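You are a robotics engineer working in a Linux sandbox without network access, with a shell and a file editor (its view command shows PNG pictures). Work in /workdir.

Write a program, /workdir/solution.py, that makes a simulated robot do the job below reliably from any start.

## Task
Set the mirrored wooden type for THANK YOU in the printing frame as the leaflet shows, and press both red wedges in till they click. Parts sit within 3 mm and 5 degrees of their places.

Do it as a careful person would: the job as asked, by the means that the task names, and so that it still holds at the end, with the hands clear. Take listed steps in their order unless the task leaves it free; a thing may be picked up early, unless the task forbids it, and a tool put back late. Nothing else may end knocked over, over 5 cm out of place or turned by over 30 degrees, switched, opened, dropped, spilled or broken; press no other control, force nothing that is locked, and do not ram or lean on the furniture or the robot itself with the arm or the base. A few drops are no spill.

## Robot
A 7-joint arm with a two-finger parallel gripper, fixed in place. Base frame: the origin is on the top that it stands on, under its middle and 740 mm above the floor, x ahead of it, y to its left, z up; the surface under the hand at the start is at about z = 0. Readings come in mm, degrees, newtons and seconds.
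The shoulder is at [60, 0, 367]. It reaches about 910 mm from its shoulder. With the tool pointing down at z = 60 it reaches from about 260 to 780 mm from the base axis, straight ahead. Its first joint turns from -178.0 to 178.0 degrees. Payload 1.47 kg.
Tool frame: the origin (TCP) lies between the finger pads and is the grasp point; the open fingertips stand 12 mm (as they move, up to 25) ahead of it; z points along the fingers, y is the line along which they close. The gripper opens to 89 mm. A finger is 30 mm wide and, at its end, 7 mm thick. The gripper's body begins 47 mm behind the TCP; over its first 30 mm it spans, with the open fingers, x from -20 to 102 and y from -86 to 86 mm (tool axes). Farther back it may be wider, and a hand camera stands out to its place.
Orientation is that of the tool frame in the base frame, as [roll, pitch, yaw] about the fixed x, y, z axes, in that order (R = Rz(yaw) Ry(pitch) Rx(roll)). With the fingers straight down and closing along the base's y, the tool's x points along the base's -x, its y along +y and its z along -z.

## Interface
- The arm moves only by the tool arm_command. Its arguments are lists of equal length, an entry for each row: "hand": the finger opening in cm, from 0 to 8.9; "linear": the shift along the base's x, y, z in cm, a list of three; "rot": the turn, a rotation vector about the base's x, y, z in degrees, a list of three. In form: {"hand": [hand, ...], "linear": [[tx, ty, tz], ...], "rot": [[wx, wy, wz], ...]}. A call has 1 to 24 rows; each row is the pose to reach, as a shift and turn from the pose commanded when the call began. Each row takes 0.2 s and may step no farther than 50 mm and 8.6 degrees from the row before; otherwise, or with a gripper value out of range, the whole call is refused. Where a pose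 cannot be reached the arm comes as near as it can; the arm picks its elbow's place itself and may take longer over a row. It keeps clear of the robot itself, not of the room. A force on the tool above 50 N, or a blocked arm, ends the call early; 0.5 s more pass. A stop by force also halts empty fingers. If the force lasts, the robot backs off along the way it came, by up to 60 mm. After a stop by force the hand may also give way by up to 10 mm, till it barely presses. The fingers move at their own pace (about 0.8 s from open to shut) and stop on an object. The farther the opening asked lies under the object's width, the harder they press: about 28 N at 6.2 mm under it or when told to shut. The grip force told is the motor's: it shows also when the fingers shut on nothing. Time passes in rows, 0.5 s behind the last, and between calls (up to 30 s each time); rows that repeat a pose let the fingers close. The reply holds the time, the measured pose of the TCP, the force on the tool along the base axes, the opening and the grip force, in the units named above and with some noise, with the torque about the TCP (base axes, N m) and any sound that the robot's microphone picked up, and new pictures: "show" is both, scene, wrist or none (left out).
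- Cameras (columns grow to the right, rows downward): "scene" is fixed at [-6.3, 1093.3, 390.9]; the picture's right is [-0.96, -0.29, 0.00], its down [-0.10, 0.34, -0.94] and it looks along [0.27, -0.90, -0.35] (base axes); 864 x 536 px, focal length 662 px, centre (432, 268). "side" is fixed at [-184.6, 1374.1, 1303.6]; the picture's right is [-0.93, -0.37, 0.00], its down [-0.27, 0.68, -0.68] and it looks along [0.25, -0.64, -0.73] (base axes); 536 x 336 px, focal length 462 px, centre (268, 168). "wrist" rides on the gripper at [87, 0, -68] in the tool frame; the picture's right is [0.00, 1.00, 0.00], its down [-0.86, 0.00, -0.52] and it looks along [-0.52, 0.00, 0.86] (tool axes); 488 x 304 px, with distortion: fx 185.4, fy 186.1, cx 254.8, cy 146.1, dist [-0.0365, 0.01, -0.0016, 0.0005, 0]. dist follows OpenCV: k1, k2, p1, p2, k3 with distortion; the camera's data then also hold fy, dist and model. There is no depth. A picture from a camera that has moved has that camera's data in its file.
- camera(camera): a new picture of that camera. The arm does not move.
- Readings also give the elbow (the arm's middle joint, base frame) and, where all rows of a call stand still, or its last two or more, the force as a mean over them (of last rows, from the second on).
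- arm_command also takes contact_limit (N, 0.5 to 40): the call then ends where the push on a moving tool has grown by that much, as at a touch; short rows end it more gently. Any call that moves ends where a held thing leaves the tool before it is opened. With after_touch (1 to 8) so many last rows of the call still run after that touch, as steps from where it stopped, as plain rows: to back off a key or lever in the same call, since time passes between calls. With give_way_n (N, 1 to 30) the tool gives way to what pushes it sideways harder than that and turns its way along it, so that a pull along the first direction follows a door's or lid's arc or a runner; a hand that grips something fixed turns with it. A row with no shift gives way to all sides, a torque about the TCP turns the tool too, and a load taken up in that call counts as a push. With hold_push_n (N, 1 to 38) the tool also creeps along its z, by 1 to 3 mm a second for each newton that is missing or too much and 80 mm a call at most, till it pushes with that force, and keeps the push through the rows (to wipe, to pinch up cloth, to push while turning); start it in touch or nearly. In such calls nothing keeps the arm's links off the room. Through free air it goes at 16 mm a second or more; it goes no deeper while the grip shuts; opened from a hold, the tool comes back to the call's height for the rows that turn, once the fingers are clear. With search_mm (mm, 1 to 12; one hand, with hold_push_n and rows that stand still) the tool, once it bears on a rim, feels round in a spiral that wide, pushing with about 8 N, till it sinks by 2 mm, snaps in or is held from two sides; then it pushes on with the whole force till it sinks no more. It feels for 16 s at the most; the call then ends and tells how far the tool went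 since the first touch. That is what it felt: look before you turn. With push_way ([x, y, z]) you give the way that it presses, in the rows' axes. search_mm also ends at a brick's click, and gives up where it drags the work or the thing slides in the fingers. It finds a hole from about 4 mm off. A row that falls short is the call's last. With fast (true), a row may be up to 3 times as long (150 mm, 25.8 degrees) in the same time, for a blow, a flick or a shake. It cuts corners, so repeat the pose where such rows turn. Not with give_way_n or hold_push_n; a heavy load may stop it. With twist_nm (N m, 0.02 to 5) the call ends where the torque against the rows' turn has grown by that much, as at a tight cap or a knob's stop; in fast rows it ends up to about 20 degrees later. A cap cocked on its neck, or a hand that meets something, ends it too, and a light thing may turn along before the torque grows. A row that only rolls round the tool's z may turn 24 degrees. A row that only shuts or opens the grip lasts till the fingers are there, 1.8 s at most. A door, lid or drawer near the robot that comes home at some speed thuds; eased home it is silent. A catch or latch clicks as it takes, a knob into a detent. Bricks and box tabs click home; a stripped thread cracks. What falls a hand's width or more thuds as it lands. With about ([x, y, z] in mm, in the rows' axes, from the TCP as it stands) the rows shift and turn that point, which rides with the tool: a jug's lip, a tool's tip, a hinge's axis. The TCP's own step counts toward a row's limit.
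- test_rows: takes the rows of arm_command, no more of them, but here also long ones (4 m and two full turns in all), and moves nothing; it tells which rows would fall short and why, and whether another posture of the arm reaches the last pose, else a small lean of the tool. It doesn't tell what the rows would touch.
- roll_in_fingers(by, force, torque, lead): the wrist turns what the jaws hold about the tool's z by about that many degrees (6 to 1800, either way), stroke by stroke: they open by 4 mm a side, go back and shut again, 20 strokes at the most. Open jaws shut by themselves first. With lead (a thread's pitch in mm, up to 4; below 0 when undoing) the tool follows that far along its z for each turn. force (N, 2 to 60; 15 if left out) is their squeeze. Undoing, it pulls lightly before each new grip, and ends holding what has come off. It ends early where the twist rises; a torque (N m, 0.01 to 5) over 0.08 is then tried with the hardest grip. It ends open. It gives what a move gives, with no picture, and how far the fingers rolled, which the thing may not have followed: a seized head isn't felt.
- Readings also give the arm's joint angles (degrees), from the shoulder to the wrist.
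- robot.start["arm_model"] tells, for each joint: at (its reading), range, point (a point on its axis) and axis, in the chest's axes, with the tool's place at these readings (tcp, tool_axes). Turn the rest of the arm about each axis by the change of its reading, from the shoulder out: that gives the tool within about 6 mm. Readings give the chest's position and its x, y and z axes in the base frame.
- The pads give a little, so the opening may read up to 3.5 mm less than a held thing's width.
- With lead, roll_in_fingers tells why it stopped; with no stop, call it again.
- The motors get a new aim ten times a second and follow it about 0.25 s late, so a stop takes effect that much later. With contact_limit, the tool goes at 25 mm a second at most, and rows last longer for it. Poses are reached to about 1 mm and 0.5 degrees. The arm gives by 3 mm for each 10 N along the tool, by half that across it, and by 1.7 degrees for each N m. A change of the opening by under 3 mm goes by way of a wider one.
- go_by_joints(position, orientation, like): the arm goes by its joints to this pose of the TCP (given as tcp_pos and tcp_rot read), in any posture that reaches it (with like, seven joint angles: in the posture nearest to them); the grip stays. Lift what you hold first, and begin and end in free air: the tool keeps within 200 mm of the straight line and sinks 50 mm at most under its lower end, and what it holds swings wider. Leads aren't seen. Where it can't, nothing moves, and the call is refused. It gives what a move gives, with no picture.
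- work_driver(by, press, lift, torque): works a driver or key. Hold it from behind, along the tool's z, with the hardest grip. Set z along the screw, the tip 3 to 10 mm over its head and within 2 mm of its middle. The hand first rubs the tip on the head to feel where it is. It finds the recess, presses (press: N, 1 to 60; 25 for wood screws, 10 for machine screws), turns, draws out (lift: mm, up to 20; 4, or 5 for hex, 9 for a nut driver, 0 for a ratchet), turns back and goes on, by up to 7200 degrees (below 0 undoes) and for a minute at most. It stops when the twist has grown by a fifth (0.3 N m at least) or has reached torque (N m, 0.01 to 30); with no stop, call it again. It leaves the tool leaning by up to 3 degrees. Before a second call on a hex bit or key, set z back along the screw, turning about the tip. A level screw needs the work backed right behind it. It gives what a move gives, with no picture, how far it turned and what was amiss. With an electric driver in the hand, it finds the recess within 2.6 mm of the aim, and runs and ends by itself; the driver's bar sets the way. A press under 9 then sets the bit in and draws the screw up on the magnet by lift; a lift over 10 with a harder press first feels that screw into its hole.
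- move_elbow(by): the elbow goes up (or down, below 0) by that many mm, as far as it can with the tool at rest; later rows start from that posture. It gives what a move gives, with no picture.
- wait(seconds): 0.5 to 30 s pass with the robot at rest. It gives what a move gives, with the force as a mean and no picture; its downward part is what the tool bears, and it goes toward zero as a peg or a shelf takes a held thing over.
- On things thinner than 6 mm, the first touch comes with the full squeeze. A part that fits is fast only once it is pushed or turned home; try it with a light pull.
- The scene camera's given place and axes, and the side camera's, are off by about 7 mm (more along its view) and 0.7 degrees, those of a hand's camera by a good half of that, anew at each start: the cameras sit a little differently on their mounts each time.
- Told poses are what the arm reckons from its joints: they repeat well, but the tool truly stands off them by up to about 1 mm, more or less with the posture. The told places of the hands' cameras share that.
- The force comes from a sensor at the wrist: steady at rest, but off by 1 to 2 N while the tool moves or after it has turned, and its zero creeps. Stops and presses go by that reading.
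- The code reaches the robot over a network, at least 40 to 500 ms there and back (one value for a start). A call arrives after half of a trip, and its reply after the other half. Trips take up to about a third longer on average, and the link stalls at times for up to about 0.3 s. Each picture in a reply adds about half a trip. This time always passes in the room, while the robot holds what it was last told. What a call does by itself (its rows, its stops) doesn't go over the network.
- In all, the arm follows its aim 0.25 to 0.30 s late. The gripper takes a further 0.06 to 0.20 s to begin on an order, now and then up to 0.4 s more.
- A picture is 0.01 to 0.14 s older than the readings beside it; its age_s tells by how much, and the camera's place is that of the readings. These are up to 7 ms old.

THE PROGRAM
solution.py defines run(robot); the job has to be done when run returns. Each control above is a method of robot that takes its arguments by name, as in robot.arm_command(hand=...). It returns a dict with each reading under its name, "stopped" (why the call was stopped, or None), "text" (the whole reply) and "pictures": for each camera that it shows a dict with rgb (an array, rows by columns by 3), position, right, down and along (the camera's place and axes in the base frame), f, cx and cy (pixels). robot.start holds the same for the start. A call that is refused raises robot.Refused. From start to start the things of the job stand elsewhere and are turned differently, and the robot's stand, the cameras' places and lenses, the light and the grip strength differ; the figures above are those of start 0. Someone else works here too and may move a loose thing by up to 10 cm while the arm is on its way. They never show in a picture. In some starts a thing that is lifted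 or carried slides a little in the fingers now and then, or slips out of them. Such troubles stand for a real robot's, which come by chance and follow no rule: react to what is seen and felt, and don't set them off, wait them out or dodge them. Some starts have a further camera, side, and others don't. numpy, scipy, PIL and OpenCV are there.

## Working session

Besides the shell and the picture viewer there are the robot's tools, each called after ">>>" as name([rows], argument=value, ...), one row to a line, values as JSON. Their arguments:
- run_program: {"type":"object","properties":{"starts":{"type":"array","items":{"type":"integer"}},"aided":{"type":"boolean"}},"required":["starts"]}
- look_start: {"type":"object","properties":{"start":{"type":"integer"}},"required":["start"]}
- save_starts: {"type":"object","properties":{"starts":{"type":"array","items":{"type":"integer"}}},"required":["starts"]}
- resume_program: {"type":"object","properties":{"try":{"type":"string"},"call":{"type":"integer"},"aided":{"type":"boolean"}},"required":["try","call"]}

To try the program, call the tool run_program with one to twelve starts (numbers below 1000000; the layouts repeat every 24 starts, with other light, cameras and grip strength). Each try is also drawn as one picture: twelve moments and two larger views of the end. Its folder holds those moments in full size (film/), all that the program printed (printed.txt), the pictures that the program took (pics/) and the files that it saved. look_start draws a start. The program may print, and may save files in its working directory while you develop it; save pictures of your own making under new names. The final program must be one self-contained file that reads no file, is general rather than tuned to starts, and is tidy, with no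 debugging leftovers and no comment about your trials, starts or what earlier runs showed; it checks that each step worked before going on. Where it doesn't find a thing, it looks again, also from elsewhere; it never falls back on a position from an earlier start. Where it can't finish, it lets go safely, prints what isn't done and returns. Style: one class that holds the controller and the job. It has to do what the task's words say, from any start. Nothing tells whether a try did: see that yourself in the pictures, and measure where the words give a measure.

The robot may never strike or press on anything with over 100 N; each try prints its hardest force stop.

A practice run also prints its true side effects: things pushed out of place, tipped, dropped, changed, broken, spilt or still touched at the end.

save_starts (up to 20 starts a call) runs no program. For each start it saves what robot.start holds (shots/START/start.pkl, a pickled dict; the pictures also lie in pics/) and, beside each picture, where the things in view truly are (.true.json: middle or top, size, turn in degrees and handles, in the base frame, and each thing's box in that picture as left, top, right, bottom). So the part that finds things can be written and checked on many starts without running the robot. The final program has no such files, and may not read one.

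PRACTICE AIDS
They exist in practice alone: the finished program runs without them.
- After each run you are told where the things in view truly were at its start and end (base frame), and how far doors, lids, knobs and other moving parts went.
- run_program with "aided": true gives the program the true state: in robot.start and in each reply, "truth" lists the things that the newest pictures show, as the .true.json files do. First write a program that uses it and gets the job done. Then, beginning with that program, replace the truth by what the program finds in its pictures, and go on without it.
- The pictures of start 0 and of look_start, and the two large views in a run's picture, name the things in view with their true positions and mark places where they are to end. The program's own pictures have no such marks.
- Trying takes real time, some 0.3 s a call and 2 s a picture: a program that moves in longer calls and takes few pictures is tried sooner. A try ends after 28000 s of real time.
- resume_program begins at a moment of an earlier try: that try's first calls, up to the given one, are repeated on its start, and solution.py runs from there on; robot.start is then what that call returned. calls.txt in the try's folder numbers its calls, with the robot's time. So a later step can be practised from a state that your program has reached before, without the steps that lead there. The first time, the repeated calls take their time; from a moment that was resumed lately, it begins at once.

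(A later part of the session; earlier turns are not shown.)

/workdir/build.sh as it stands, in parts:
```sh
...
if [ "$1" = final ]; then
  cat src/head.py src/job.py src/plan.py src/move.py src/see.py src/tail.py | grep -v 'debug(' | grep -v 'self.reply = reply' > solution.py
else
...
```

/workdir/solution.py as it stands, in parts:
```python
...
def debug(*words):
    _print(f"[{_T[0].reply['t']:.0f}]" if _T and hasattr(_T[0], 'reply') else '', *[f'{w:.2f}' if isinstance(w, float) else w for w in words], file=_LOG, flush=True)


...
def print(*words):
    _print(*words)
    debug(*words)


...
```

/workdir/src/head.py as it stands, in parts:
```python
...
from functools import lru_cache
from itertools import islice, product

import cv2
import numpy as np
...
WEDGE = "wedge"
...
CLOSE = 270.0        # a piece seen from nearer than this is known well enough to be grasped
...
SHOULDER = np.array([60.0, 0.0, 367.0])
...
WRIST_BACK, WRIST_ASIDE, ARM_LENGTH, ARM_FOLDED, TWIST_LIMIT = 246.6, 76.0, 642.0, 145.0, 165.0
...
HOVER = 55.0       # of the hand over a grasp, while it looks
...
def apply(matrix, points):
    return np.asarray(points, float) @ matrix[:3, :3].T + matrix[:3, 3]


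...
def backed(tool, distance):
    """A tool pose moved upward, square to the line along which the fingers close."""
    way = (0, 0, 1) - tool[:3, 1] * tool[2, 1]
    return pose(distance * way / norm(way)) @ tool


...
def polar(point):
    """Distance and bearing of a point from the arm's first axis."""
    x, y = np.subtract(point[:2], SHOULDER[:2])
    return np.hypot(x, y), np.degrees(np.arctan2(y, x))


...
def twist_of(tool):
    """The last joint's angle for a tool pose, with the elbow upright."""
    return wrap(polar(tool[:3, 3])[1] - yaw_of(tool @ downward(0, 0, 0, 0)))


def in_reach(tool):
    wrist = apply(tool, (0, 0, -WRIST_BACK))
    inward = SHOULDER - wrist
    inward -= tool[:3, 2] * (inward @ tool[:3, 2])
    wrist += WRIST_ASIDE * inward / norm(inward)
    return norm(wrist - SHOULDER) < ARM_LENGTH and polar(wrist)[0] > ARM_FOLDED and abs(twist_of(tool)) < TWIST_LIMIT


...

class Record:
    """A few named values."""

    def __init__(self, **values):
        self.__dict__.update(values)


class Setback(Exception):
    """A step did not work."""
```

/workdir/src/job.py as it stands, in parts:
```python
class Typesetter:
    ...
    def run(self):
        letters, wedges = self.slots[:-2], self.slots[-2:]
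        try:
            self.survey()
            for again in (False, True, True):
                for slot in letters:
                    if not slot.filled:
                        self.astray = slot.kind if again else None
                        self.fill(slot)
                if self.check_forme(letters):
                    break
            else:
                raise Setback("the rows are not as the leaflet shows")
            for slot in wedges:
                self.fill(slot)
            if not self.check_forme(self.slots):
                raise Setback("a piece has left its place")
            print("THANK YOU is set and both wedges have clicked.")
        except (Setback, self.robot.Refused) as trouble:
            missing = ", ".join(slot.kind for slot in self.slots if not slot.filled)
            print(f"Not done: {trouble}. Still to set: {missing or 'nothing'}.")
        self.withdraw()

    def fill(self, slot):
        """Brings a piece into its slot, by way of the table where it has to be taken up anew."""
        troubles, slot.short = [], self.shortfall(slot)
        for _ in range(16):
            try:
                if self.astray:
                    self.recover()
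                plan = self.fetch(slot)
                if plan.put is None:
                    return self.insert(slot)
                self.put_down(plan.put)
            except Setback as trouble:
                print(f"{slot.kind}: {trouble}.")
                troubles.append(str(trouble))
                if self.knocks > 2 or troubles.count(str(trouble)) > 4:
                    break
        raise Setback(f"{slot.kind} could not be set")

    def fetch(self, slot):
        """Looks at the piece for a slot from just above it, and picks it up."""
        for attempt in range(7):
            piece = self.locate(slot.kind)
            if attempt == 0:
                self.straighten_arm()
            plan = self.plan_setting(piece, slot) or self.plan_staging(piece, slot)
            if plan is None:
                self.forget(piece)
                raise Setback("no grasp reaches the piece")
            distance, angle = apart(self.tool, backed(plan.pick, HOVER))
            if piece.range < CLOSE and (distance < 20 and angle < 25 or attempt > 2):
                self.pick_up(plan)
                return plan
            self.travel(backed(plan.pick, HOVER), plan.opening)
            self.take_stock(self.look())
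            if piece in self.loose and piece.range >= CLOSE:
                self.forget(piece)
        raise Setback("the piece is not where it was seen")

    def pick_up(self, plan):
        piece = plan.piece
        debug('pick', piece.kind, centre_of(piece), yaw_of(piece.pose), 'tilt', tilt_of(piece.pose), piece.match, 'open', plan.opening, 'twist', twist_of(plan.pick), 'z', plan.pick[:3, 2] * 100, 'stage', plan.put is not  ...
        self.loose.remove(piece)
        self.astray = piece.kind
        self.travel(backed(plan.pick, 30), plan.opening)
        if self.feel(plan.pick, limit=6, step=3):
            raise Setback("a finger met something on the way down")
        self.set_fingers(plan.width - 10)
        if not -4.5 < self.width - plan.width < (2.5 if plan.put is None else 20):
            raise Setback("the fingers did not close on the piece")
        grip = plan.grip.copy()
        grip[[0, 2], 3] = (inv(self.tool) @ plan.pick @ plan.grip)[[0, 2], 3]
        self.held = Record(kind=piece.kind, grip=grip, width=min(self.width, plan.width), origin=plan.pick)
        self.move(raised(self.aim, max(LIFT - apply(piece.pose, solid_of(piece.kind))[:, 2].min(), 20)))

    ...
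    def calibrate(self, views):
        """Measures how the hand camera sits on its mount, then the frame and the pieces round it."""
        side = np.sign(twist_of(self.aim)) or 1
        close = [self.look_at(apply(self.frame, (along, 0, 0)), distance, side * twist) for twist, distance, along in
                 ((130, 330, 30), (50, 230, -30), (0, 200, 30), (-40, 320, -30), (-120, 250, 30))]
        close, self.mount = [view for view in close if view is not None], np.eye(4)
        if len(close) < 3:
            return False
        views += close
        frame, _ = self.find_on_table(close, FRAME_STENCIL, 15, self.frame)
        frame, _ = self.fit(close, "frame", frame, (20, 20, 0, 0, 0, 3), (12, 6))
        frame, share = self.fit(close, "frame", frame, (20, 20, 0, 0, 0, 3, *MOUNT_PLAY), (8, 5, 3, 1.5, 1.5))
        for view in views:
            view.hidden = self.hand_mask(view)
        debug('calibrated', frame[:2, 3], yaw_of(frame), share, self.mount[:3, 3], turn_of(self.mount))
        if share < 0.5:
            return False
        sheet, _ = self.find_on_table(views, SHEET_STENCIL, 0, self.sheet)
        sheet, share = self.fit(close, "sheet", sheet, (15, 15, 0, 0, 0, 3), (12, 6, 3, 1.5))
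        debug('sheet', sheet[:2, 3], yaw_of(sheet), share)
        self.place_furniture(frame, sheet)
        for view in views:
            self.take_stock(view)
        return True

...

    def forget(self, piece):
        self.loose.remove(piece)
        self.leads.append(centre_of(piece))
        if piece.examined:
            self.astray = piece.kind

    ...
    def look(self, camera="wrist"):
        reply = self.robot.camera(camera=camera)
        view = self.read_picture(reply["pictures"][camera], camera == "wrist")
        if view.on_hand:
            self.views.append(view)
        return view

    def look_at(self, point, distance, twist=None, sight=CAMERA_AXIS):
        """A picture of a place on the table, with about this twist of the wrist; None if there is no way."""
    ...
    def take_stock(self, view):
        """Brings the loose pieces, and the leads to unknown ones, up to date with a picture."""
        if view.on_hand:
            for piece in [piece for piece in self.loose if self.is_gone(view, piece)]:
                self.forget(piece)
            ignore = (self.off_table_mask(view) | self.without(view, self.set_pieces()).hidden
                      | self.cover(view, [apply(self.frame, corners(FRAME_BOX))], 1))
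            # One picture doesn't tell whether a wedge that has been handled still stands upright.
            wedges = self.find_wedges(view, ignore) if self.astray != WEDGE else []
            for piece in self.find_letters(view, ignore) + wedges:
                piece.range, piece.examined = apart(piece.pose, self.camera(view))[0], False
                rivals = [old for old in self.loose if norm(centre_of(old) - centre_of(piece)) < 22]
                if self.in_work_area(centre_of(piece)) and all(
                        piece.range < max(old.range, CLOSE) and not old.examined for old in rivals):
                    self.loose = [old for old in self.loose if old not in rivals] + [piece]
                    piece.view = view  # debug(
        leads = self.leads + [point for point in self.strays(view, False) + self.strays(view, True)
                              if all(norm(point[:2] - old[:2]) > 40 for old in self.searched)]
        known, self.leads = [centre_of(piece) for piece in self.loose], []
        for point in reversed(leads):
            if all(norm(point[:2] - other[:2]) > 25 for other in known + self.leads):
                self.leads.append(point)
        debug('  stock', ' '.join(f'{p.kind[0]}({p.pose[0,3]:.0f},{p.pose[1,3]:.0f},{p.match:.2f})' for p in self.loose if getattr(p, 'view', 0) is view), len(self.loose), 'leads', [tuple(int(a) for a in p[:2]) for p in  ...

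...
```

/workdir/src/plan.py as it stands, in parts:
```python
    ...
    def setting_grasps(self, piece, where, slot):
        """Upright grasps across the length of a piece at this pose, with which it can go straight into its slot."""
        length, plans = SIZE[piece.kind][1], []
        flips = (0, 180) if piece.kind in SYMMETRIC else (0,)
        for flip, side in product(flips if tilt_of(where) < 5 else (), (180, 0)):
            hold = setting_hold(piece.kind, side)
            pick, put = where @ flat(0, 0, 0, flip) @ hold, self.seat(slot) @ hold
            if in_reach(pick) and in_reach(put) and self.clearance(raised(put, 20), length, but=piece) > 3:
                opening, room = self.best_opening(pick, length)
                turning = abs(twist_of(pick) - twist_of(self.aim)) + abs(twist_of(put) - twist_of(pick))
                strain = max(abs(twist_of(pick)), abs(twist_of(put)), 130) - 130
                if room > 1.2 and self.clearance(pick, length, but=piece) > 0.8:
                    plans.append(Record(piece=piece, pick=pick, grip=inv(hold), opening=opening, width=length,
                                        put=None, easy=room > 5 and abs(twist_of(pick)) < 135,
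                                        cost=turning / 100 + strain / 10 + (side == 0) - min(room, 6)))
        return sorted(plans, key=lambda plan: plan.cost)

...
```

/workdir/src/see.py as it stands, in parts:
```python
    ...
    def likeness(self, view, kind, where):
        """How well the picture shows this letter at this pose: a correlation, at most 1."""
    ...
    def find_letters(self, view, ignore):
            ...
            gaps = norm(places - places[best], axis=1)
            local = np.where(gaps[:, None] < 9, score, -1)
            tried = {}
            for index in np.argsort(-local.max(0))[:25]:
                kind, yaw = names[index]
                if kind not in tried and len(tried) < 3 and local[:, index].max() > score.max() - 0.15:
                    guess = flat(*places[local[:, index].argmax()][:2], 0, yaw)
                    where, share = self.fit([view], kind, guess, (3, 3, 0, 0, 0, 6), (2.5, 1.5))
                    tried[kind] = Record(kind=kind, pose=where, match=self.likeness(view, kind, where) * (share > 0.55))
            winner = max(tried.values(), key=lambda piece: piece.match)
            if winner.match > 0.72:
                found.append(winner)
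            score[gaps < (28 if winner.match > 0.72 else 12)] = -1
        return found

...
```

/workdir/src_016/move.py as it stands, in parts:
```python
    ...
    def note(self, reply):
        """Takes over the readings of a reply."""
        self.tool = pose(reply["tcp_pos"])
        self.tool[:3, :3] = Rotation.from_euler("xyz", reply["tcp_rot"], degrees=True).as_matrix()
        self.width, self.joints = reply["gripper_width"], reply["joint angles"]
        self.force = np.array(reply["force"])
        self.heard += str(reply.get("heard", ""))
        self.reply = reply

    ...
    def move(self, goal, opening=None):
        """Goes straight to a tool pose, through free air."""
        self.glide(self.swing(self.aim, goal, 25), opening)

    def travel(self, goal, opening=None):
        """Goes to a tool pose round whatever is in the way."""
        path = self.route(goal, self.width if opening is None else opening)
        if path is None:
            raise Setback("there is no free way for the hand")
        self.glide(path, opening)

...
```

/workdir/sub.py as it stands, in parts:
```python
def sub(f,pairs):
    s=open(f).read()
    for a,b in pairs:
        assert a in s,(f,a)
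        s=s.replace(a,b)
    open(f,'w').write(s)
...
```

```bash
cd /workdir && cp -r src src_018 && python3 - <<'EOF'
from sub import *
sub('src/head.py',[('''class Record:
    """A few named values."""

    def __init__(self, **values):
        self.__dict__.update(values)


''',''),
('from itertools import islice, product\n','from itertools import islice, product\nfrom types import SimpleNamespace as Record\n')])
sub('src/job.py',[
('''        except (Setback, self.robot.Refused) as trouble:
            missing =''','''        except Exception as trouble:
            missing ='''),
('''            except Setback as trouble:
                print(f"{slot.kind}: {trouble}.")''','''            except (Setback, self.robot.Refused) as trouble:
                print(f"{slot.kind}: {trouble}.")'''),
('''            if piece.range < CLOSE and (distance < 20 and angle < 25 or attempt > 2):
                self.pick_up(plan)
                return plan
            self.travel(backed(plan.pick, HOVER), plan.opening)
            self.take_stock(self.look())
            if piece in self.loose and piece.range >= CLOSE:
                self.forget(piece)
''','''            if piece.range >= CLOSE or attempt < 3 and (distance > 20 or angle > 25):
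                self.travel(backed(plan.pick, HOVER), plan.opening)
                self.take_stock(self.look())
                if piece.range >= CLOSE and any(piece is other for other in self.loose):
                    self.forget(piece)
            elif piece.kind == WEDGE and piece.match < 0.85 and not piece.examined:
                # It may have been knocked over.
                self.forget(piece)
                self.astray = WEDGE
            else:
                self.pick_up(plan)
                return plan
'''),
('''        self.loose.remove(piece)
        self.astray = piece.kind
''','''        self.strike_off([piece])
        self.astray = piece.kind
'''),
('''    def forget(self, piece):
        self.loose.remove(piece)
''','''    def strike_off(self, pieces):
        self.loose = [old for old in self.loose if not any(old is piece for piece in pieces)]

    def forget(self, piece):
        """Makes a known piece a mere lead again."""
        self.strike_off([piece])
'''),
('''                    self.loose = [old for old in self.loose if old not in rivals] + [piece]
''','''                    self.strike_off(rivals)
                    self.loose.append(piece)
''')])
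sub('src/move.py',[('''        self.force = np.array(reply["force"])
''','''        self.force = np.array(reply["force"])  # debug(
''')])
EOF
grep -n -E ' in (self\.loose|rivals|self\.views|views|self\.slots|letters|row)\b' src/*.py | grep -v 'for ' ; grep -n '\.remove(\|\.index(\|\.count(' src/*.py; ./build.sh final; awk 'length>115{print FILENAME": "FNR": "length}' solution.py; python3 -m pyflakes solution.py 2>&1 | head; python3 - <<'EOF'
import ast,re
s=open('/workdir/solution.py').read(); t=ast.parse(s)
names=[]
for n in ast.walk(t):
    if isinstance(n,(ast.FunctionDef,ast.ClassDef)): names.append(n.name)
for n in t.body:
    if isinstance(n,ast.Assign):
        for x in ast.walk(n.targets[0]):
            if isinstance(x,ast.Name): names.append(x.id)
    if isinstance(n,(ast.Import,ast.ImportFrom)): names+= [a.asname or a.name for a in n.names]
print([n for n in names if len(re.findall(r'\b'+n+r'\b',s))<2])
print([a for a in set(re.findall(r'self\.(\w+)',s)) if len(re.findall(r'\b'+a+r'\b',s))<2])
EOF
```

```text
src/job.py:71:                if self.knocks > 2 or troubles.count(str(trouble)) > 4:
1507 solution.py
solution.py: 223: 117
solution.py: 521: 117
solution.py: 770: 116
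solution.py: 1392: 120
python3.13: No module named pyflakes
['__init__']
[]
```

```bash
cd /workdir && python3 - <<'EOF'
from sub import *
sub('src/head.py',[('''    return norm(wrist - SHOULDER) < ARM_LENGTH and polar(wrist)[0] > ARM_FOLDED and abs(twist_of(tool)) < TWIST_LIMIT
''','''    return (norm(wrist - SHOULDER) < ARM_LENGTH and polar(wrist)[0] > ARM_FOLDED
            and abs(twist_of(tool)) < TWIST_LIMIT)
''')])
sub('src/job.py',[('''        close = [self.look_at(apply(self.frame, (along, 0, 0)), distance, side * twist) for twist, distance, along in
                 ((130, 330, 30), (50, 230, -30), (0, 200, 30), (-40, 320, -30), (-120, 250, 30))]
''','''        stations = ((130, 330, 30), (50, 230, -30), (0, 200, 30), (-40, 320, -30), (-120, 250, 30))
        close = [self.look_at(apply(self.frame, (along, 0, 0)), distance, side * twist)
                 for twist, distance, along in stations]
''')])
sub('src/plan.py',[('''"""Upright grasps across the length of a piece at this pose, with which it can go straight into its slot."""''','''"""Upright grasps across the length of a piece at this pose that can take it straight to its slot."""''')])
sub('src/see.py',[('''                    tried[kind] = Record(kind=kind, pose=where, match=self.likeness(view, kind, where) * (share > 0.55))
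''','''                    match = self.likeness(view, kind, where) if share > 0.55 else 0.0
                    tried[kind] = Record(kind=kind, pose=where, match=match)
''')])
sub('src/job.py',[('''        except Exception as trouble:
''','''        except Exception as trouble:
            debug(traceback.format_exc())
''')])
EOF
./build.sh && python3 tplan.py 0 7
```

```text
1571 solution.py
0 0.69 T H A N K Y:stage z[-0.42  0.02 -0.91] tw-18 w40.0 [169. -45.]->[343. 172.] tilt5 (0.1s) O U D w w
7 0.67 T H:stage z[-0.33 -0.27 -0.91] tw-4 w40.0 [178.  82.]->[406. 228.] tilt5 (0.2s) A N K:stage z[ 0.57  0.02 -0.82] tw-128 w40.0 [523. 617.]->[401. 521.] tilt15 (0.3s) short35 Y:stage z[-0.08 -0.04 -1.  ] tw-13 w40.0 [265.  44.]->[370. 113.] tilt0 (0.1s) O U D w w
```

>>> run_program(starts=[77,79,82,83,85,87,89,90,91,93,94,95])

```text
start 77: the program ran to its end; ended at 421 s after 241 calls; force stops 0; side effects: none; picture: runs/019_start77/film.png
truly, at the start (base frame, mm): letter t block middle [466.0, -36.0, 12.0], turned 165.0 degrees; letter h block middle [530.0, -5.0, 12.0], turned -9.0 degrees; letter a block middle [734.0, 203.0, 12.0], turned 67.0 degrees; letter n block middle [458.0, -138.0, 12.0], turned -133.0 degrees; letter k block middle [620.0, 43.0, 12.0], turned 47.0 degrees; letter y block middle [397.0, -186.0, 12.0], turned 163.0 degrees; letter o block middle [393.0, 236.0, 12.0], turned -71.0 degrees; letter u block middle [567.0, 79.0, 12.0], turned 139.0 degrees; diamond block middle [276.0, -197.0, 12.0], turned 36.0 degrees; locking wedge middle [281.0, -87.0, 11.0], turned 135.0 degrees; locking wedge middle [263.0, -312.0, 11.0], turned 66.0 degrees; printing leaflet middle [597.0, -227.0, 133.0], turned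 -140.0 degrees; printing frame middle [371.0, 25.0, 9.0], turned -135.0 degrees; letter l block middle [152.0, -202.0, 12.0], turned -129.0 degrees
truly, at the end (base frame, mm): letter t block middle [341.0, -53.0, 20.0], turned -135.0 degrees; letter h block middle [364.0, -30.0, 20.0], turned 45.0 degrees; letter a block middle [387.0, -6.0, 20.0], turned -135.0 degrees; letter n block middle [412.0, 18.0, 20.0], turned 45.0 degrees; letter k block middle [435.0, 42.0, 20.0], turned -135.0 degrees; letter y block middle [295.0, -4.0, 20.0], turned -135.0 degrees; letter o block middle [320.0, 20.0, 20.0], turned -135.0 degrees; letter u block middle [344.0, 44.0, 20.0], turned -135.0 degrees; diamond block middle [377.0, 78.0, 20.0], turned 45.0 degrees; locking wedge middle [406.0, 107.0, 19.0], turned -135.0 degrees; locking wedge middle [453.0, 59.0, 19.0], turned -135.0 degrees; printing frame middle [371.0, 25.0, 9.0], turned -135.0 degrees; printing leaflet middle [597.0, -227.0, 133.0], turned -140.0 degrees; letter e block middle [596.0, 245.0, 12.0], turned -139.0 degrees; letter l block middle [152.0, -202.0, 12.0], turned -129.0 degrees
T: the piece does not sit right.
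THANK YOU is set and both wedges have clicked.

start 79: the program ran to its end; ended at 434 s after 288 calls; force stops 0; side effects: none; picture: runs/019_start79/film.png
truly, at the start (base frame, mm): letter t block middle [258.0, 511.0, 12.0], turned -87.0 degrees; letter h block middle [178.0, 82.0, 12.0], turned -141.0 degrees; letter a block middle [63.0, 466.0, 12.0], turned 35.0 degrees; letter n block middle [342.0, 132.0, 12.0], turned -89.0 degrees; letter k block middle [523.0, 617.0, 12.0], turned 167.0 degrees; letter y block middle [265.0, 44.0, 12.0], turned 25.0 degrees; letter o block middle [299.0, 438.0, 12.0], turned 157.0 degrees; letter u block middle [129.0, 297.0, 12.0], turned 178.0 degrees; diamond block middle [458.0, 33.0, 12.0], turned 22.0 degrees; locking wedge middle [407.0, 310.0, 11.0], turned 118.0 degrees; locking wedge middle [333.0, 546.0, 11.0], turned -22.0 degrees; letter e block middle [248.0, 595.0, 12.0], turned -94.0 degrees; printing frame middle [245.0, 280.0, 9.0], turned -90.0 degrees
truly, at the end (base frame, mm): letter t block middle [278.0, 204.0, 20.0], turned -90.0 degrees; letter h block middle [279.0, 236.0, 20.0], turned -90.0 degrees; letter a block middle [279.0, 269.0, 20.0], turned -90.0 degrees; letter n block middle [278.0, 304.0, 20.0], turned -90.0 degrees; letter k block middle [279.0, 337.0, 20.0], turned -90.0 degrees; letter y block middle [212.0, 206.0, 20.0], turned -90.0 degrees; letter o block middle [212.0, 241.0, 20.0], turned -90.0 degrees; letter u block middle [212.0, 274.0, 20.0], turned -90.0 degrees; diamond block middle [212.0, 321.0, 20.0], turned 90.0 degrees; locking wedge middle [279.0, 362.0, 19.0], turned 89.0 degrees; locking wedge middle [212.0, 362.0,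 19.0], turned -90.0 degrees; printing frame middle [245.0, 280.0, 9.0], turned -90.0 degrees; printing leaflet middle [578.0, 347.0, 133.0], turned -88.0 degrees; letter e block middle [248.0, 595.0, 12.0], turned -94.0 degrees; letter l block middle [250.0, -35.0, 12.0], turned -84.0 degrees
A: the piece has slid in the fingers.
O: the piece has slid in the fingers.
THANK YOU is set and both wedges have clicked.

start 82: the program ran to its end; ended at 335 s after 225 calls; force stops 0; side effects: none; picture: runs/019_start82/film.png
truly, at the start (base frame, mm): letter t block middle [245.0, 575.0, 12.0], turned -131.0 degrees; letter h block middle [296.0, 242.0, 12.0], turned -164.0 degrees; letter a block middle [231.0, 641.0, 12.0], turned -155.0 degrees; letter n block middle [371.0, 366.0, 12.0], turned -167.0 degrees; letter k block middle [354.0, 615.0, 12.0], turned -19.0 degrees; letter y block middle [195.0, 212.0, 12.0], turned 46.0 degrees; letter o block middle [87.0, 628.0, 12.0], turned -52.0 degrees; letter u block middle [390.0, 687.0, 12.0], turned 48.0 degrees; diamond block middle [362.0, 458.0, 12.0], turned 114.0 degrees; locking wedge middle [411.0, 553.0, 11.0], turned -157.0 degrees; locking wedge middle [86.0, 430.0, 11.0], turned -149.0 degrees
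truly, at the end (base frame, mm): letter t block middle [279.0, 354.0, 20.0], turned -90.0 degrees; letter h block middle [279.0, 386.0, 20.0], turned -90.0 degrees; letter a block middle [279.0, 419.0, 20.0], turned -90.0 degrees; letter n block middle [279.0, 454.0, 20.0], turned -90.0 degrees; letter k block middle [279.0, 487.0, 20.0], turned -90.0 degrees; letter y block middle [212.0, 356.0, 20.0], turned -90.0 degrees; letter o block middle [212.0, 391.0, 20.0], turned -90.0 degrees; letter u block middle [212.0, 424.0, 20.0], turned -90.0 degrees; diamond block middle [212.0, 471.0, 20.0], turned 90.0 degrees; locking wedge middle [212.0, 512.0, 19.0], turned 90.0 degrees; locking wedge middle [279.0, 512.0, 19.0], turned -90.0 degrees; printing frame middle [245.0, 430.0, 9.0], turned -90.0 degrees; printing leaflet middle [566.0, 426.0, 133.0], turned -90.0 degrees; letter e block middle [248.0, 745.0, 12.0], turned -94.0 degrees; letter l block middle [250.0, 115.0, 12.0], turned -84.0 degrees
D: the piece slipped out of the fingers.
THANK YOU is set and both wedges have clicked.

start 83: the program ran to its end; ended at 341 s after 235 calls; force stops 0; side effects: none; picture: runs/019_start83/film.png
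truly, at the start (base frame, mm): letter t block middle [574.0, 209.0, 12.0], turned -179.0 degrees; letter h block middle [363.0, -301.0, 12.0], turned -78.0 degrees; letter a block middle [545.0, 375.0, 12.0], turned -76.0 degrees; letter n block middle [537.0, 22.0, 12.0], turned 169.0 degrees; letter k block middle [464.0, 283.0, 12.0], turned -135.0 degrees; letter y block middle [251.0, 121.0, 12.0], turned 100.0 degrees; letter o block middle [756.0, 283.0, 12.0], turned -159.0 degrees; letter u block middle [632.0, 387.0, 12.0], turned -94.0 degrees; diamond block middle [284.0, -60.0, 12.0], turned -113.0 degrees; locking wedge middle [691.0, 240.0, 11.0], turned 10.0 degrees; locking wedge middle [360.0, -132.0, 11.0], turned -165.0 degrees; printing frame middle [442.0, 95.0, 9.0], turned -135.0 degrees; letter e block middle [667.0, 316.0, 12.0], turned -139.0 degrees
truly, at the end (base frame, mm): letter t block middle [412.0, 18.0, 20.0], turned -135.0 degrees; letter h block middle [434.0, 40.0, 20.0], turned 45.0 degrees; letter a block middle [458.0, 64.0, 20.0], turned -135.0 degrees; letter n block middle [482.0, 89.0, 20.0], turned -135.0 degrees; letter k block middle [506.0, 112.0, 20.0], turned -135.0 degrees; letter y block middle [366.0, 66.0, 20.0], turned -135.0 degrees; letter o block middle [391.0, 91.0, 20.0], turned -135.0 degrees; letter u block middle [414.0, 115.0, 20.0], turned -135.0 degrees; diamond block middle [448.0, 148.0, 20.0], turned -135.0 degrees; locking wedge middle [476.0, 177.0, 19.0], turned 45.0 degrees; locking wedge middle [524.0, 130.0, 19.0], turned -135.0 degrees; printing frame middle [442.0, 95.0, 9.0], turned -135.0 degrees; printing leaflet middle [722.0, -46.0, 133.0], turned -133.0 degrees; letter e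 block middle [667.0, 316.0, 12.0], turned -139.0 degrees; letter l block middle [223.0, -131.0, 12.0], turned -129.0 degrees
T: a finger met something on the way down.
THANK YOU is set and both wedges have clicked.

start 85: the program ran to its end; ended at 340 s after 221 calls; force stops 0; side effects: none; picture: runs/019_start85/film.png
truly, at the start (base frame, mm): letter t block middle [474.0, 324.0, 12.0], turned 6.0 degrees; letter h block middle [374.0, -45.0, 12.0], turned 8.0 degrees; letter a block middle [562.0, 172.0, 12.0], turned 94.0 degrees; letter n block middle [303.0, 3.0, 12.0], turned -16.0 degrees; letter k block middle [715.0, 227.0, 12.0], turned 167.0 degrees; letter y block middle [207.0, 275.0, 12.0], turned 27.0 degrees; letter o block middle [653.0, 188.0, 12.0], turned 165.0 degrees; letter u block middle [586.0, 320.0, 12.0], turned 47.0 degrees; diamond block middle [326.0, -146.0, 12.0], turned 88.0 degrees; locking wedge middle [522.0, 97.0, 11.0], turned 51.0 degrees; locking wedge middle [262.0, 210.0, 11.0], turned -30.0 degrees; printing frame middle [371.0, 166.0, 9.0], turned -135.0 degrees; printing leaflet middle [621.0, -56.0, 133.0], turned -137.0 degrees; letter e block middle [596.0, 387.0, 12.0], turned -139.0 degrees; letter l block middle [152.0, -60.0, 12.0], turned -129.0 degrees
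truly, at the end (base frame, mm): letter t block middle [341.0, 89.0, 20.0], turned -135.0 degrees; letter h block middle [364.0, 111.0, 20.0], turned 45.0 degrees; letter a block middle [387.0, 135.0, 20.0], turned -135.0 degrees; letter n block middle [411.0, 160.0, 20.0], turned 45.0 degrees; letter k block middle [435.0, 183.0, 20.0], turned -135.0 degrees; letter y block middle [295.0, 137.0, 20.0], turned -135.0 degrees; letter o block middle [320.0, 162.0, 20.0], turned -135.0 degrees; letter u block middle [343.0, 186.0, 20.0], turned -135.0 degrees; diamond block middle [377.0, 219.0, 20.0], turned -135.0 degrees; locking wedge middle [406.0, 248.0, 19.0], turned 45.0 degrees; locking wedge middle [453.0, 201.0, 19.0], turned -135.0 degrees; printing frame middle [371.0, 166.0, 9.0], turned -135.0 degrees; printing leaflet middle [621.0, -56.0, 133.0], turned -137.0 degrees; letter e block middle [596.0, 387.0, 12.0], turned -139.0 degrees; letter l block middle [152.0, -60.0, 12.0], turned -129.0 degrees
THANK YOU is set and both wedges have clicked.

start 87: the program ran to its end; ended at 497 s after 268 calls; force stops 0; side effects: none; picture: runs/019_start87/film.png
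truly, at the start (base frame, mm): letter t block middle [472.0, 454.0, 12.0], turned -121.0 degrees; letter h block middle [530.0, 196.0, 12.0], turned -169.0 degrees; letter a block middle [601.0, 261.0, 12.0], turned -81.0 degrees; letter n block middle [394.0, 399.0, 12.0], turned 134.0 degrees; letter k block middle [642.0, 384.0, 12.0], turned 45.0 degrees; letter y block middle [317.0, 47.0, 12.0], turned -78.0 degrees; letter o block middle [568.0, 325.0, 12.0], turned 94.0 degrees; letter u block middle [687.0, 242.0, 12.0], turned 57.0 degrees; diamond block middle [243.0, 87.0, 12.0], turned -77.0 degrees; locking wedge middle [169.0, 58.0, 11.0], turned -155.0 degrees; locking wedge middle [415.0, 110.0, 11.0], turned -68.0 degrees; printing frame middle [371.0, 237.0, 9.0], turned -135.0 degrees
truly, at the end (base frame, mm): letter t block middle [341.0, 159.0, 20.0], turned -135.0 degrees; letter h block middle [364.0, 182.0, 20.0], turned -135.0 degrees; letter a block middle [387.0, 205.0, 20.0], turned -135.0 degrees; letter n block middle [412.0, 230.0, 20.0], turned 45.0 degrees; letter k block middle [435.0, 254.0, 20.0], turned -135.0 degrees; letter y block middle [295.0, 208.0, 20.0], turned -135.0 degrees; letter o block middle [320.0, 233.0, 20.0], turned 45.0 degrees; letter u block middle [343.0, 257.0, 20.0], turned -135.0 degrees; diamond block middle [377.0, 290.0, 20.0], turned -135.0 degrees; locking wedge middle [406.0, 319.0, 19.0], turned -135.0 degrees; locking wedge middle [453.0, 271.0, 19.0], turned -135.0 degrees; printing frame middle [371.0, 237.0, 9.0], turned -135.0 degrees; printing leaflet middle [526.0, -53.0, 133.0], turned -136.0 degrees; letter e block middle [596.0, 457.0, 12.0], turned -139.0 degrees; letter l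 block middle [152.0, 11.0, 12.0], turned -129.0 degrees
THANK YOU is set and both wedges have clicked.

start 89: the program ran to its end; ended at 481 s after 256 calls; force stops 0; side effects: none; picture: runs/019_start89/film.png
truly, at the start (base frame, mm): letter t block middle [519.0, 62.0, 12.0], turned -125.0 degrees; letter h block middle [232.0, 8.0, 12.0], turned -143.0 degrees; letter a block middle [530.0, 227.0, 12.0], turned -25.0 degrees; letter n block middle [199.0, 95.0, 12.0], turned -171.0 degrees; letter k block middle [322.0, 366.0, 12.0], turned -95.0 degrees; letter y block middle [407.0, -47.0, 12.0], turned -172.0 degrees; letter o block middle [533.0, 334.0, 12.0], turned 42.0 degrees; letter u block middle [467.0, 281.0, 12.0], turned -102.0 degrees; diamond block middle [434.0, -142.0, 12.0], turned -169.0 degrees; locking wedge middle [588.0, 254.0, 11.0], turned -104.0 degrees; locking wedge middle [451.0, 89.0, 11.0], turned 59.0 degrees; printing frame middle [371.0, 166.0, 9.0], turned -135.0 degrees; letter l block middle [152.0, -60.0, 12.0], turned -129.0 degrees
truly, at the end (base frame, mm): letter t block middle [341.0, 89.0, 20.0], turned -135.0 degrees; letter h block middle [364.0, 111.0, 20.0], turned -135.0 degrees; letter a block middle [387.0, 135.0, 20.0], turned -135.0 degrees; letter n block middle [412.0, 159.0, 20.0], turned -135.0 degrees; letter k block middle [436.0, 183.0, 20.0], turned -135.0 degrees; letter y block middle [295.0, 137.0, 20.0], turned -135.0 degrees; letter o block middle [320.0, 162.0, 20.0], turned 45.0 degrees; letter u block middle [344.0, 185.0, 20.0], turned -135.0 degrees; diamond block middle [377.0, 219.0, 20.0], turned -135.0 degrees; locking wedge middle [453.0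, 201.0, 19.0], turned -135.0 degrees; locking wedge middle [406.0, 248.0, 19.0], turned 45.0 degrees; printing frame middle [371.0, 166.0, 9.0], turned -135.0 degrees; printing leaflet middle [678.0, 3.0, 133.0], turned -138.0 degrees; letter e block middle [596.0, 387.0, 12.0], turned -139.0 degrees; letter l block middle [152.0, -60.0, 12.0], turned -129.0 degrees
THANK YOU is set and both wedges have clicked.

start 90: the program ran to its end; ended at 384 s after 253 calls; force stops 0; side effects: none; picture: runs/019_start90/film.png
truly, at the start (base frame, mm): letter t block middle [347.0, 665.0, 12.0], turned 26.0 degrees; letter h block middle [437.0, -13.0, 12.0], turned 25.0 degrees; letter a block middle [314.0, 470.0, 12.0], turned 103.0 degrees; letter n block middle [334.0, 45.0, 12.0], turned -63.0 degrees; letter k block middle [222.0, 485.0, 12.0], turned -160.0 degrees; letter y block middle [224.0, 108.0, 12.0], turned 102.0 degrees; letter o block middle [380.0, 594.0, 12.0], turned -53.0 degrees; letter u block middle [386.0, 287.0, 12.0], turned -75.0 degrees; diamond block middle [314.0, -109.0, 12.0], turned 139.0 degrees; locking wedge middle [442.0, 385.0, 11.0], turned 81.0 degrees; locking wedge middle [392.0, 181.0, 11.0], turned -51.0 degrees; printing frame middle [245.0, 280.0, 9.0], turned -90.0 degrees; letter e block middle [248.0, 595.0, 12.0], turned -94.0 degrees
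truly, at the end (base frame, mm): letter t block middle [278.0, 204.0, 20.0], turned -90.0 degrees; letter h block middle [279.0, 236.0, 20.0], turned 90.0 degrees; letter a block middle [279.0, 269.0, 20.0], turned -90.0 degrees; letter n block middle [279.0, 304.0, 20.0], turned 90.0 degrees; letter k block middle [278.0, 337.0, 20.0], turned -90.0 degrees; letter y block middle [211.0, 206.0, 20.0], turned -90.0 degrees; letter o block middle [212.0, 241.0, 20.0], turned -90.0 degrees; letter u block middle [211.0, 274.0, 20.0], turned -90.0 degrees; diamond block middle [212.0, 321.0, 20.0], turned -90.0 degrees; locking wedge middle [211.0, 362.0, 19.0], turned 90.0 degrees; locking wedge middle [278.0, 362.0, 19.0], turned -90.0 degrees; printing frame middle [245.0, 280.0, 9.0], turned -90.0 degrees; letter e block middle [248.0, 595.0, 12.0], turned -94.0 degrees; printing leaflet middle [600.0, 245.0, 133.0], turned -88.0 degrees; letter l block middle [250.0, -35.0, 12.0], turned -84.0 degrees
THANK YOU is set and both wedges have clicked.

start 91: the program ran to its end; ended at 393 s after 248 calls; force stops 0; side effects: none; picture: runs/019_start91/film.png
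truly, at the start (base frame, mm): letter t block middle [419.0, 255.0, 12.0], turned -162.0 degrees; letter h block middle [336.0, 63.0, 12.0], turned 30.0 degrees; letter a block middle [112.0, 411.0, 12.0], turned -45.0 degrees; letter n block middle [216.0, 58.0, 12.0], turned -93.0 degrees; letter k block middle [412.0, 426.0, 12.0], turned -31.0 degrees; letter y block middle [263.0, 435.0, 12.0], turned 150.0 degrees; letter o block middle [283.0, 714.0, 12.0], turned 147.0 degrees; letter u block middle [320.0, 558.0, 12.0], turned 160.0 degrees; diamond block middle [413.0, -52.0, 12.0], turned 138.0 degrees; locking wedge middle [355.0, 146.0, 11.0], turned -121.0 degrees; locking wedge middle [347.0, 316.0, 11.0], turned 173.0 degrees; printing leaflet middle [567.0, 262.0, 133.0], turned -89.0 degrees; printing frame middle [245.0, 280.0, 9.0], turned -90.0 degrees; letter l block middle [250.0, -35.0, 12.0], turned -84.0 degrees; letter e block middle [248.0, 595.0, 12.0], turned -94.0 degrees
truly, at the end (base frame, mm): letter t block middle [279.0, 204.0, 20.0], turned -90.0 degrees; letter h block middle [278.0, 236.0, 20.0], turned 90.0 degrees; letter a block middle [279.0, 269.0, 20.0], turned -90.0 degrees; letter n block middle [279.0, 304.0, 20.0], turned -90.0 degrees; letter k block middle [278.0, 337.0, 20.0], turned -90.0 degrees; letter y block middle [212.0, 206.0, 20.0], turned -90.0 degrees; letter o block middle [212.0, 241.0, 20.0], turned 90.0 degrees; letter u block middle [212.0, 274.0, 20.0], turned -90.0 degrees; diamond block middle [211.0, 321.0, 20.0], turned -90.0 degrees; locking wedge middle [279.0, 362.0, 19.0], turned -90.0 degrees; locking wedge middle [212.0, 362.0, 19.0], turned -90.0 degrees; printing frame middle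 [245.0, 280.0, 9.0], turned -90.0 degrees; printing leaflet middle [567.0, 262.0, 133.0], turned -89.0 degrees; letter e block middle [248.0, 595.0, 12.0], turned -94.0 degrees; letter l block middle [250.0, -35.0, 12.0], turned -84.0 degrees
THANK YOU is set and both wedges have clicked.

start 93: the program ran to its end; ended at 487 s after 291 calls; force stops 0; side effects: none; picture: runs/019_start93/film.png
truly, at the start (base frame, mm): letter t block middle [461.0, -344.0, 12.0], turned 50.0 degrees; letter h block middle [99.0, -288.0, 12.0], turned -161.0 degrees; letter a block middle [557.0, -325.0, 12.0], turned -90.0 degrees; letter n block middle [196.0, -64.0, 12.0], turned 105.0 degrees; letter k block middle [384.0, -83.0, 12.0], turned -174.0 degrees; letter y block middle [173.0, -422.0, 12.0], turned -98.0 degrees; letter o block middle [706.0, -314.0, 12.0], turned 117.0 degrees; letter u block middle [380.0, -401.0, 12.0], turned 161.0 degrees; diamond block middle [14.0, -324.0, 12.0], turned -59.0 degrees; locking wedge middle [64.0, -399.0, 11.0], turned 19.0 degrees; locking wedge middle [264.0, -389.0, 11.0], turned 34.0 degrees; printing frame middle [280.0, -245.0, 9.0], turned -180.0 degrees; letter e block middle [595.0, -248.0, 12.0], turned 176.0 degrees
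truly, at the end (base frame, mm): letter t block middle [204.0, -279.0, 20.0], turned -180.0 degrees; letter h block middle [236.0, -279.0, 20.0], turned -180.0 degrees; letter a block middle [269.0, -279.0, 20.0], turned -180.0 degrees; letter n block middle [304.0, -279.0, 20.0], turned -180.0 degrees; letter k block middle [337.0, -279.0, 20.0], turned -180.0 degrees; letter y block middle [206.0, -212.0, 20.0], turned -180.0 degrees; letter o block middle [241.0, -212.0, 20.0], turned -180.0 degrees; letter u block middle [274.0, -212.0, 20.0], turned -180.0 degrees; diamond block middle [322.0, -212.0, 20.0], turned 0.0 degrees; locking wedge middle [363.0, -211.0, 19.0], turned 0.0 degrees; locking wedge middle [363.0, -278.0, 19.0], turned 0.0 degrees; printing frame middle [280.0, -245.0, 9.0], turned -180.0 degrees; letter e block middle [595.0, -248.0, 12.0], turned 176.0 degrees; printing leaflet middle [230.0, -586.0, 133.0], turned 174.0 degrees; letter l block middle [-35.0, -250.0, 12.0], turned -174.0 degrees
T: the piece slipped out of the fingers.
THANK YOU is set and both wedges have clicked.

start 94: the program ran to its end; ended at 500 s after 331 calls; force stops 0; side effects: none; picture: runs/019_start94/film.png
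truly, at the start (base frame, mm): letter t block middle [175.0, 363.0, 12.0], turned 81.0 degrees; letter h block middle [461.0, 282.0, 12.0], turned -63.0 degrees; letter a block middle [342.0, 115.0, 12.0], turned 111.0 degrees; letter n block middle [682.0, 9.0, 12.0], turned 29.0 degrees; letter k block middle [337.0, 216.0, 12.0], turned -140.0 degrees; letter y block middle [653.0, 337.0, 12.0], turned 72.0 degrees; letter o block middle [428.0, 33.0, 12.0], turned -165.0 degrees; letter u block middle [342.0, 317.0, 12.0], turned 39.0 degrees; diamond block middle [549.0, 291.0, 12.0], turned 109.0 degrees; locking wedge middle [239.0, 294.0, 11.0], turned -164.0 degrees; locking wedge middle [725.0, 279.0, 11.0], turned -67.0 degrees; printing leaflet middle [437.0, 497.0, 133.0], turned 0.0 degrees; letter e block middle [205.0, 148.0, 12.0], turned -4.0 degrees; printing frame middle [520.0, 145.0, 9.0], turned 0.0 degrees
truly, at the end (base frame, mm): letter t block middle [596.0, 179.0, 20.0], turned 0.0 degrees; letter h block middle [564.0, 179.0, 20.0], turned 0.0 degrees; letter a block middle [531.0, 179.0, 20.0], turned 0.0 degrees; letter n block middle [496.0, 178.0, 20.0], turned 0.0 degrees; letter k block middle [463.0, 178.0, 20.0], turned 0.0 degrees; letter y block middle [594.0, 112.0, 20.0], turned 0.0 degrees; letter o block middle [559.0, 112.0, 20.0], turned 0.0 degrees; letter u block middle [526.0, 112.0, 20.0], turned 0.0 degrees; diamond block middle [478.0, 112.0, 20.0], turned 180.0 degrees; locking wedge middle [438.0, 111.0, 19.0], turned 180.0 degrees; locking wedge middle [438.0, 178.0, 19.0], turned -180.0 degrees; printing frame middle [520.0, 145.0, 9.0], turned 0.0 degrees; letter l block middle [835.0, 150.0, 12.0],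 turned 6.0 degrees; printing leaflet middle [437.0, 497.0, 133.0], turned 0.0 degrees; letter e block middle [205.0, 148.0, 12.0], turned -4.0 degrees
H: the piece slipped out of the fingers.
O: the piece slipped out of the fingers.
THANK YOU is set and both wedges have clicked.

start 95: the program ran to its end; ended at 336 s after 225 calls; force stops 0; side effects: none; picture: runs/019_start95/film.png
truly, at the start (base frame, mm): letter t block middle [418.0, 235.0, 12.0], turned -140.0 degrees; letter h block middle [522.0, -79.0, 12.0], turned 24.0 degrees; letter a block middle [697.0, 125.0, 12.0], turned -30.0 degrees; letter n block middle [228.0, -64.0, 12.0], turned -103.0 degrees; letter k block middle [592.0, 109.0, 12.0], turned 125.0 degrees; letter y block middle [307.0, -159.0, 12.0], turned 149.0 degrees; letter o block middle [698.0, 224.0, 12.0], turned 76.0 degrees; letter u block middle [481.0, 125.0, 12.0], turned -53.0 degrees; diamond block middle [181.0, -288.0, 12.0], turned -86.0 degrees; locking wedge middle [592.0, 29.0, 11.0], turned -102.0 degrees; locking wedge middle [365.0, -209.0, 11.0], turned 35.0 degrees; letter l block middle [152.0, -202.0, 12.0], turned -129.0 degrees; printing leaflet middle [608.0, -207.0, 133.0], turned -138.0 degrees; printing frame middle [371.0, 25.0, 9.0], turned -135.0 degrees
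truly, at the end (base frame, mm): letter t block middle [341.0, -52.0, 20.0], turned -135.0 degrees; letter h block middle [364.0, -30.0, 20.0], turned 45.0 degrees; letter a block middle [388.0, -7.0, 20.0], turned -135.0 degrees; letter n block middle [412.0, 18.0, 20.0], turned -135.0 degrees; letter k block middle [435.0, 42.0, 20.0], turned -135.0 degrees; letter y block middle [295.0, -4.0, 20.0], turned -135.0 degrees; letter o block middle [320.0, 21.0, 20.0], turned 45.0 degrees; letter u block middle [344.0, 44.0, 20.0], turned -135.0 degrees; diamond block middle [377.0, 78.0, 20.0], turned 45.0 degrees; locking wedge middle [406.0, 107.0, 19.0], turned -135.0 degrees; locking wedge middle [453.0, 59.0, 19.0], turned 45.0 degrees; printing frame middle [371.0, 25.0, 9.0], turned -135.0 degrees; printing leaflet middle [608.0, -207.0, 133.0], turned -138.0 degrees; letter e block middle [596.0, 245.0, 12.0], turned -139.0 degrees; letter l block middle [152.0, -202.0, 12.0], turned -129.0 degrees
THANK YOU is set and both wedges have clicked.
```

```bash
cd /workdir; awk '/pick T/{f=1} /pick H/{f=0} f' runs/019_start77/log.txt | sed -E 's/ +/ /g' | cut -c1-170; echo; grep -B4 -A3 'slid' runs/019_start79/log.txt | sed -E 's/ +/ /g' | cut -c1-170; echo; grep -h -c search runs/019_*/log.txt | tr '\n' ' '; grep -h -E 'search|examined' runs/019_start89/log.txt runs/019_start87/log.txt | sed -E 's/ +/ /g' | cut -c1-130
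```

```text
[33] pick T [464.3 -36. 11.5] 165.58 tilt 0.00 0.96 open 56.00 twist 9.25 z [ 0. 0. -100.] stage False
[45] grip [-0.7 -0.4 0.7] [ 0. -0.4 -0.1] 0.88 (0, 0, 0)
[45] frame [-0.2 0. -0.1] -0.05 1.00
[45] seat room 1.38 aside 0
[50] depth 5.75 [0.4 0. 0.1]
[54] home [-2.5 0.5 4.1] [-0.3 0.4 0.8] 
[57] frame [ 0. 0.3 -0.2] 0.07 0.99
[57] sits T [-3.4 0. ] 0.11 0.97
[59] frame [ 0.2 0. -0.4] -0.03 1.00
[59] sits T [-3.4 0.1] 0.09 0.95
[64] frame [-0.4 -0.6 0.1] -0.02 0.97
[64] sits T [-3.3 0.2] 0.12 0.94
[64] T: the piece does not sit right.
[66] stock w(280,-87,0.95) 11 leads [(345, -26), (342, -59), (170, -164), (404, -153), (462, -103), (276, -271), (294, -177), (259, -303)]
[66] search T [342.2 -59. 66.3] 7 6 7
[68] stock N(457,-138,0.91) w(280,-87,0.99) 11 leads [(259, -303), (294, -177), (276, -271), (462, -103), (404, -153), (170, -164), (345, -26)]
[72] stock D(275,-197,0.90) Y(396,-186,0.89) w(281,-87,1.00) 11 leads [(345, -26), (170, -164), (404, -153), (462, -103), (276, -271), (294, -177), (259, -303)]
[77] stock N(457,-138,0.93) Y(396,-186,0.95) D(274,-197,0.90) H(529,-4,0.89) w(280,-87,0.84) 11 leads [(259, -303), (294, -177), (276, -271), (462, -103), (404, -153), (1
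[81] stock N(457,-139,0.84) 11 leads [(345, -26), (170, -164), (404, -153), (462, -103), (276, -271), (294, -177), (259, -303)]
[86] stock w(280,-88,0.97) 11 leads [(259, -303), (294, -177), (276, -271), (462, -103), (404, -153), (170, -164), (345, -26)]
[86] examined T [338.9 -49.1 12. ] views 16 4 -> [342.9 -49.5 20.4] up [ -2.1 -0.5 100. ] yaw -134.54 q 0.84 1
[94] stock N(457,-138,0.89) Y(396,-187,0.89) w(280,-87,1.00) 12 leads [(170, -164), (404, -153), (462, -103), (276, -271), (294, -177), (259, -303)]
[94] pick T [342.9 -49.5 20.4] -134.54 tilt 1.25 0.84 open 66.00 twist -55.00 z [ 1.2 1.8 -100. ] stage False
[103] grip [ 0.7 -0.6 -0.9] [-0. -1.4 -0.3] 0.87 (0, 0, 0)
[103] frame [ 0.5 0.3 -0.1] -0.01 0.97
[103] seat room 3.18 aside 0
[108] depth 5.80 [-0.1 0.6 -0.2]
[111] home [ 0.1 -0.1 0.4] [ 1.1 2.1 -0.3] 
[114] frame [-0. 0.1 -0. ] 0.03 0.98
[114] sits T [0.3 0.1] 0.23 0.96
[118] stock H(529,-5,0.94) U(566,80,0.90) N(456,-139,0.83) K(619,44,0.84) 11 leads [(265, -317), (294, -177), (276, -271), (462, -103), (404, -153), (170, -164)]

[105] pick A [ 63.5 466.4 11.5] 34.39 tilt 0.00 0.95 open 56.00 twist -124.72 z [ 0. 0. -100.] stage False
[116] grip [-2.5 1.1 2. ] [0. 0.6 0.3] 0.70 (0, 0, 0)
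[116] frame [-0.2 0.2 0.2] -0.01 1.00
[116] seat room -0.06 aside 0
[116] A: the piece has slid in the fingers.
[118] put down [406.3 226.9 0. ] twist -45.05 z [ -0.2 -1.1 -100. ] tilt 0.00
[125] down 2.09 [ 0. -0.1 0.5]
[128] stock A(406,225,0.95) w(407,311,1.00) 9 leads [(266, -17), (104, 319), (272, 486), (515, 633), (-104, 530)]
--
[279] pick O [299.5 438.5 11.5] 156.95 tilt 0.00 0.94 open 56.00 twist 84.41 z [ 0. 0. -100.] stage False
[290] grip [-2. 1.3 0.2] [0. 1.4 0.1] 0.68 (0, 0, 0)
[290] frame [ 0.6 0.2 -0.3] 0.03 0.97
[290] seat room -0.34 aside 0
[290] O: the piece has slid in the fingers.
[292] put down [ 67.5 371.9 0. ] twist -29.94 z [ 1.2 -2.1 -100. ] tilt 0.00
[299] down 2.35 [-0.1 0.3 0.8]
[302] stock O(68,369,0.93) U(131,297,0.78) 6 leads [(248, -31), (-104, 530), (-122, 280)]

1 3 0 7 0 3 0 4 2 1 7 2 [147] search K [386.4 426.5 12. ] 2 3 8
[151] search K [645.5 368.5 12. ] 1 3 8
[434] search wedge [385.9 46.9 12. ] 1 0 8
[456] examined wedge [385. 46.4 12. ] views 48 4 -> [386.5 47.1 11. ] up [ 7.2 -0.1 99.7] yaw -156.67 q 1.16 1
```

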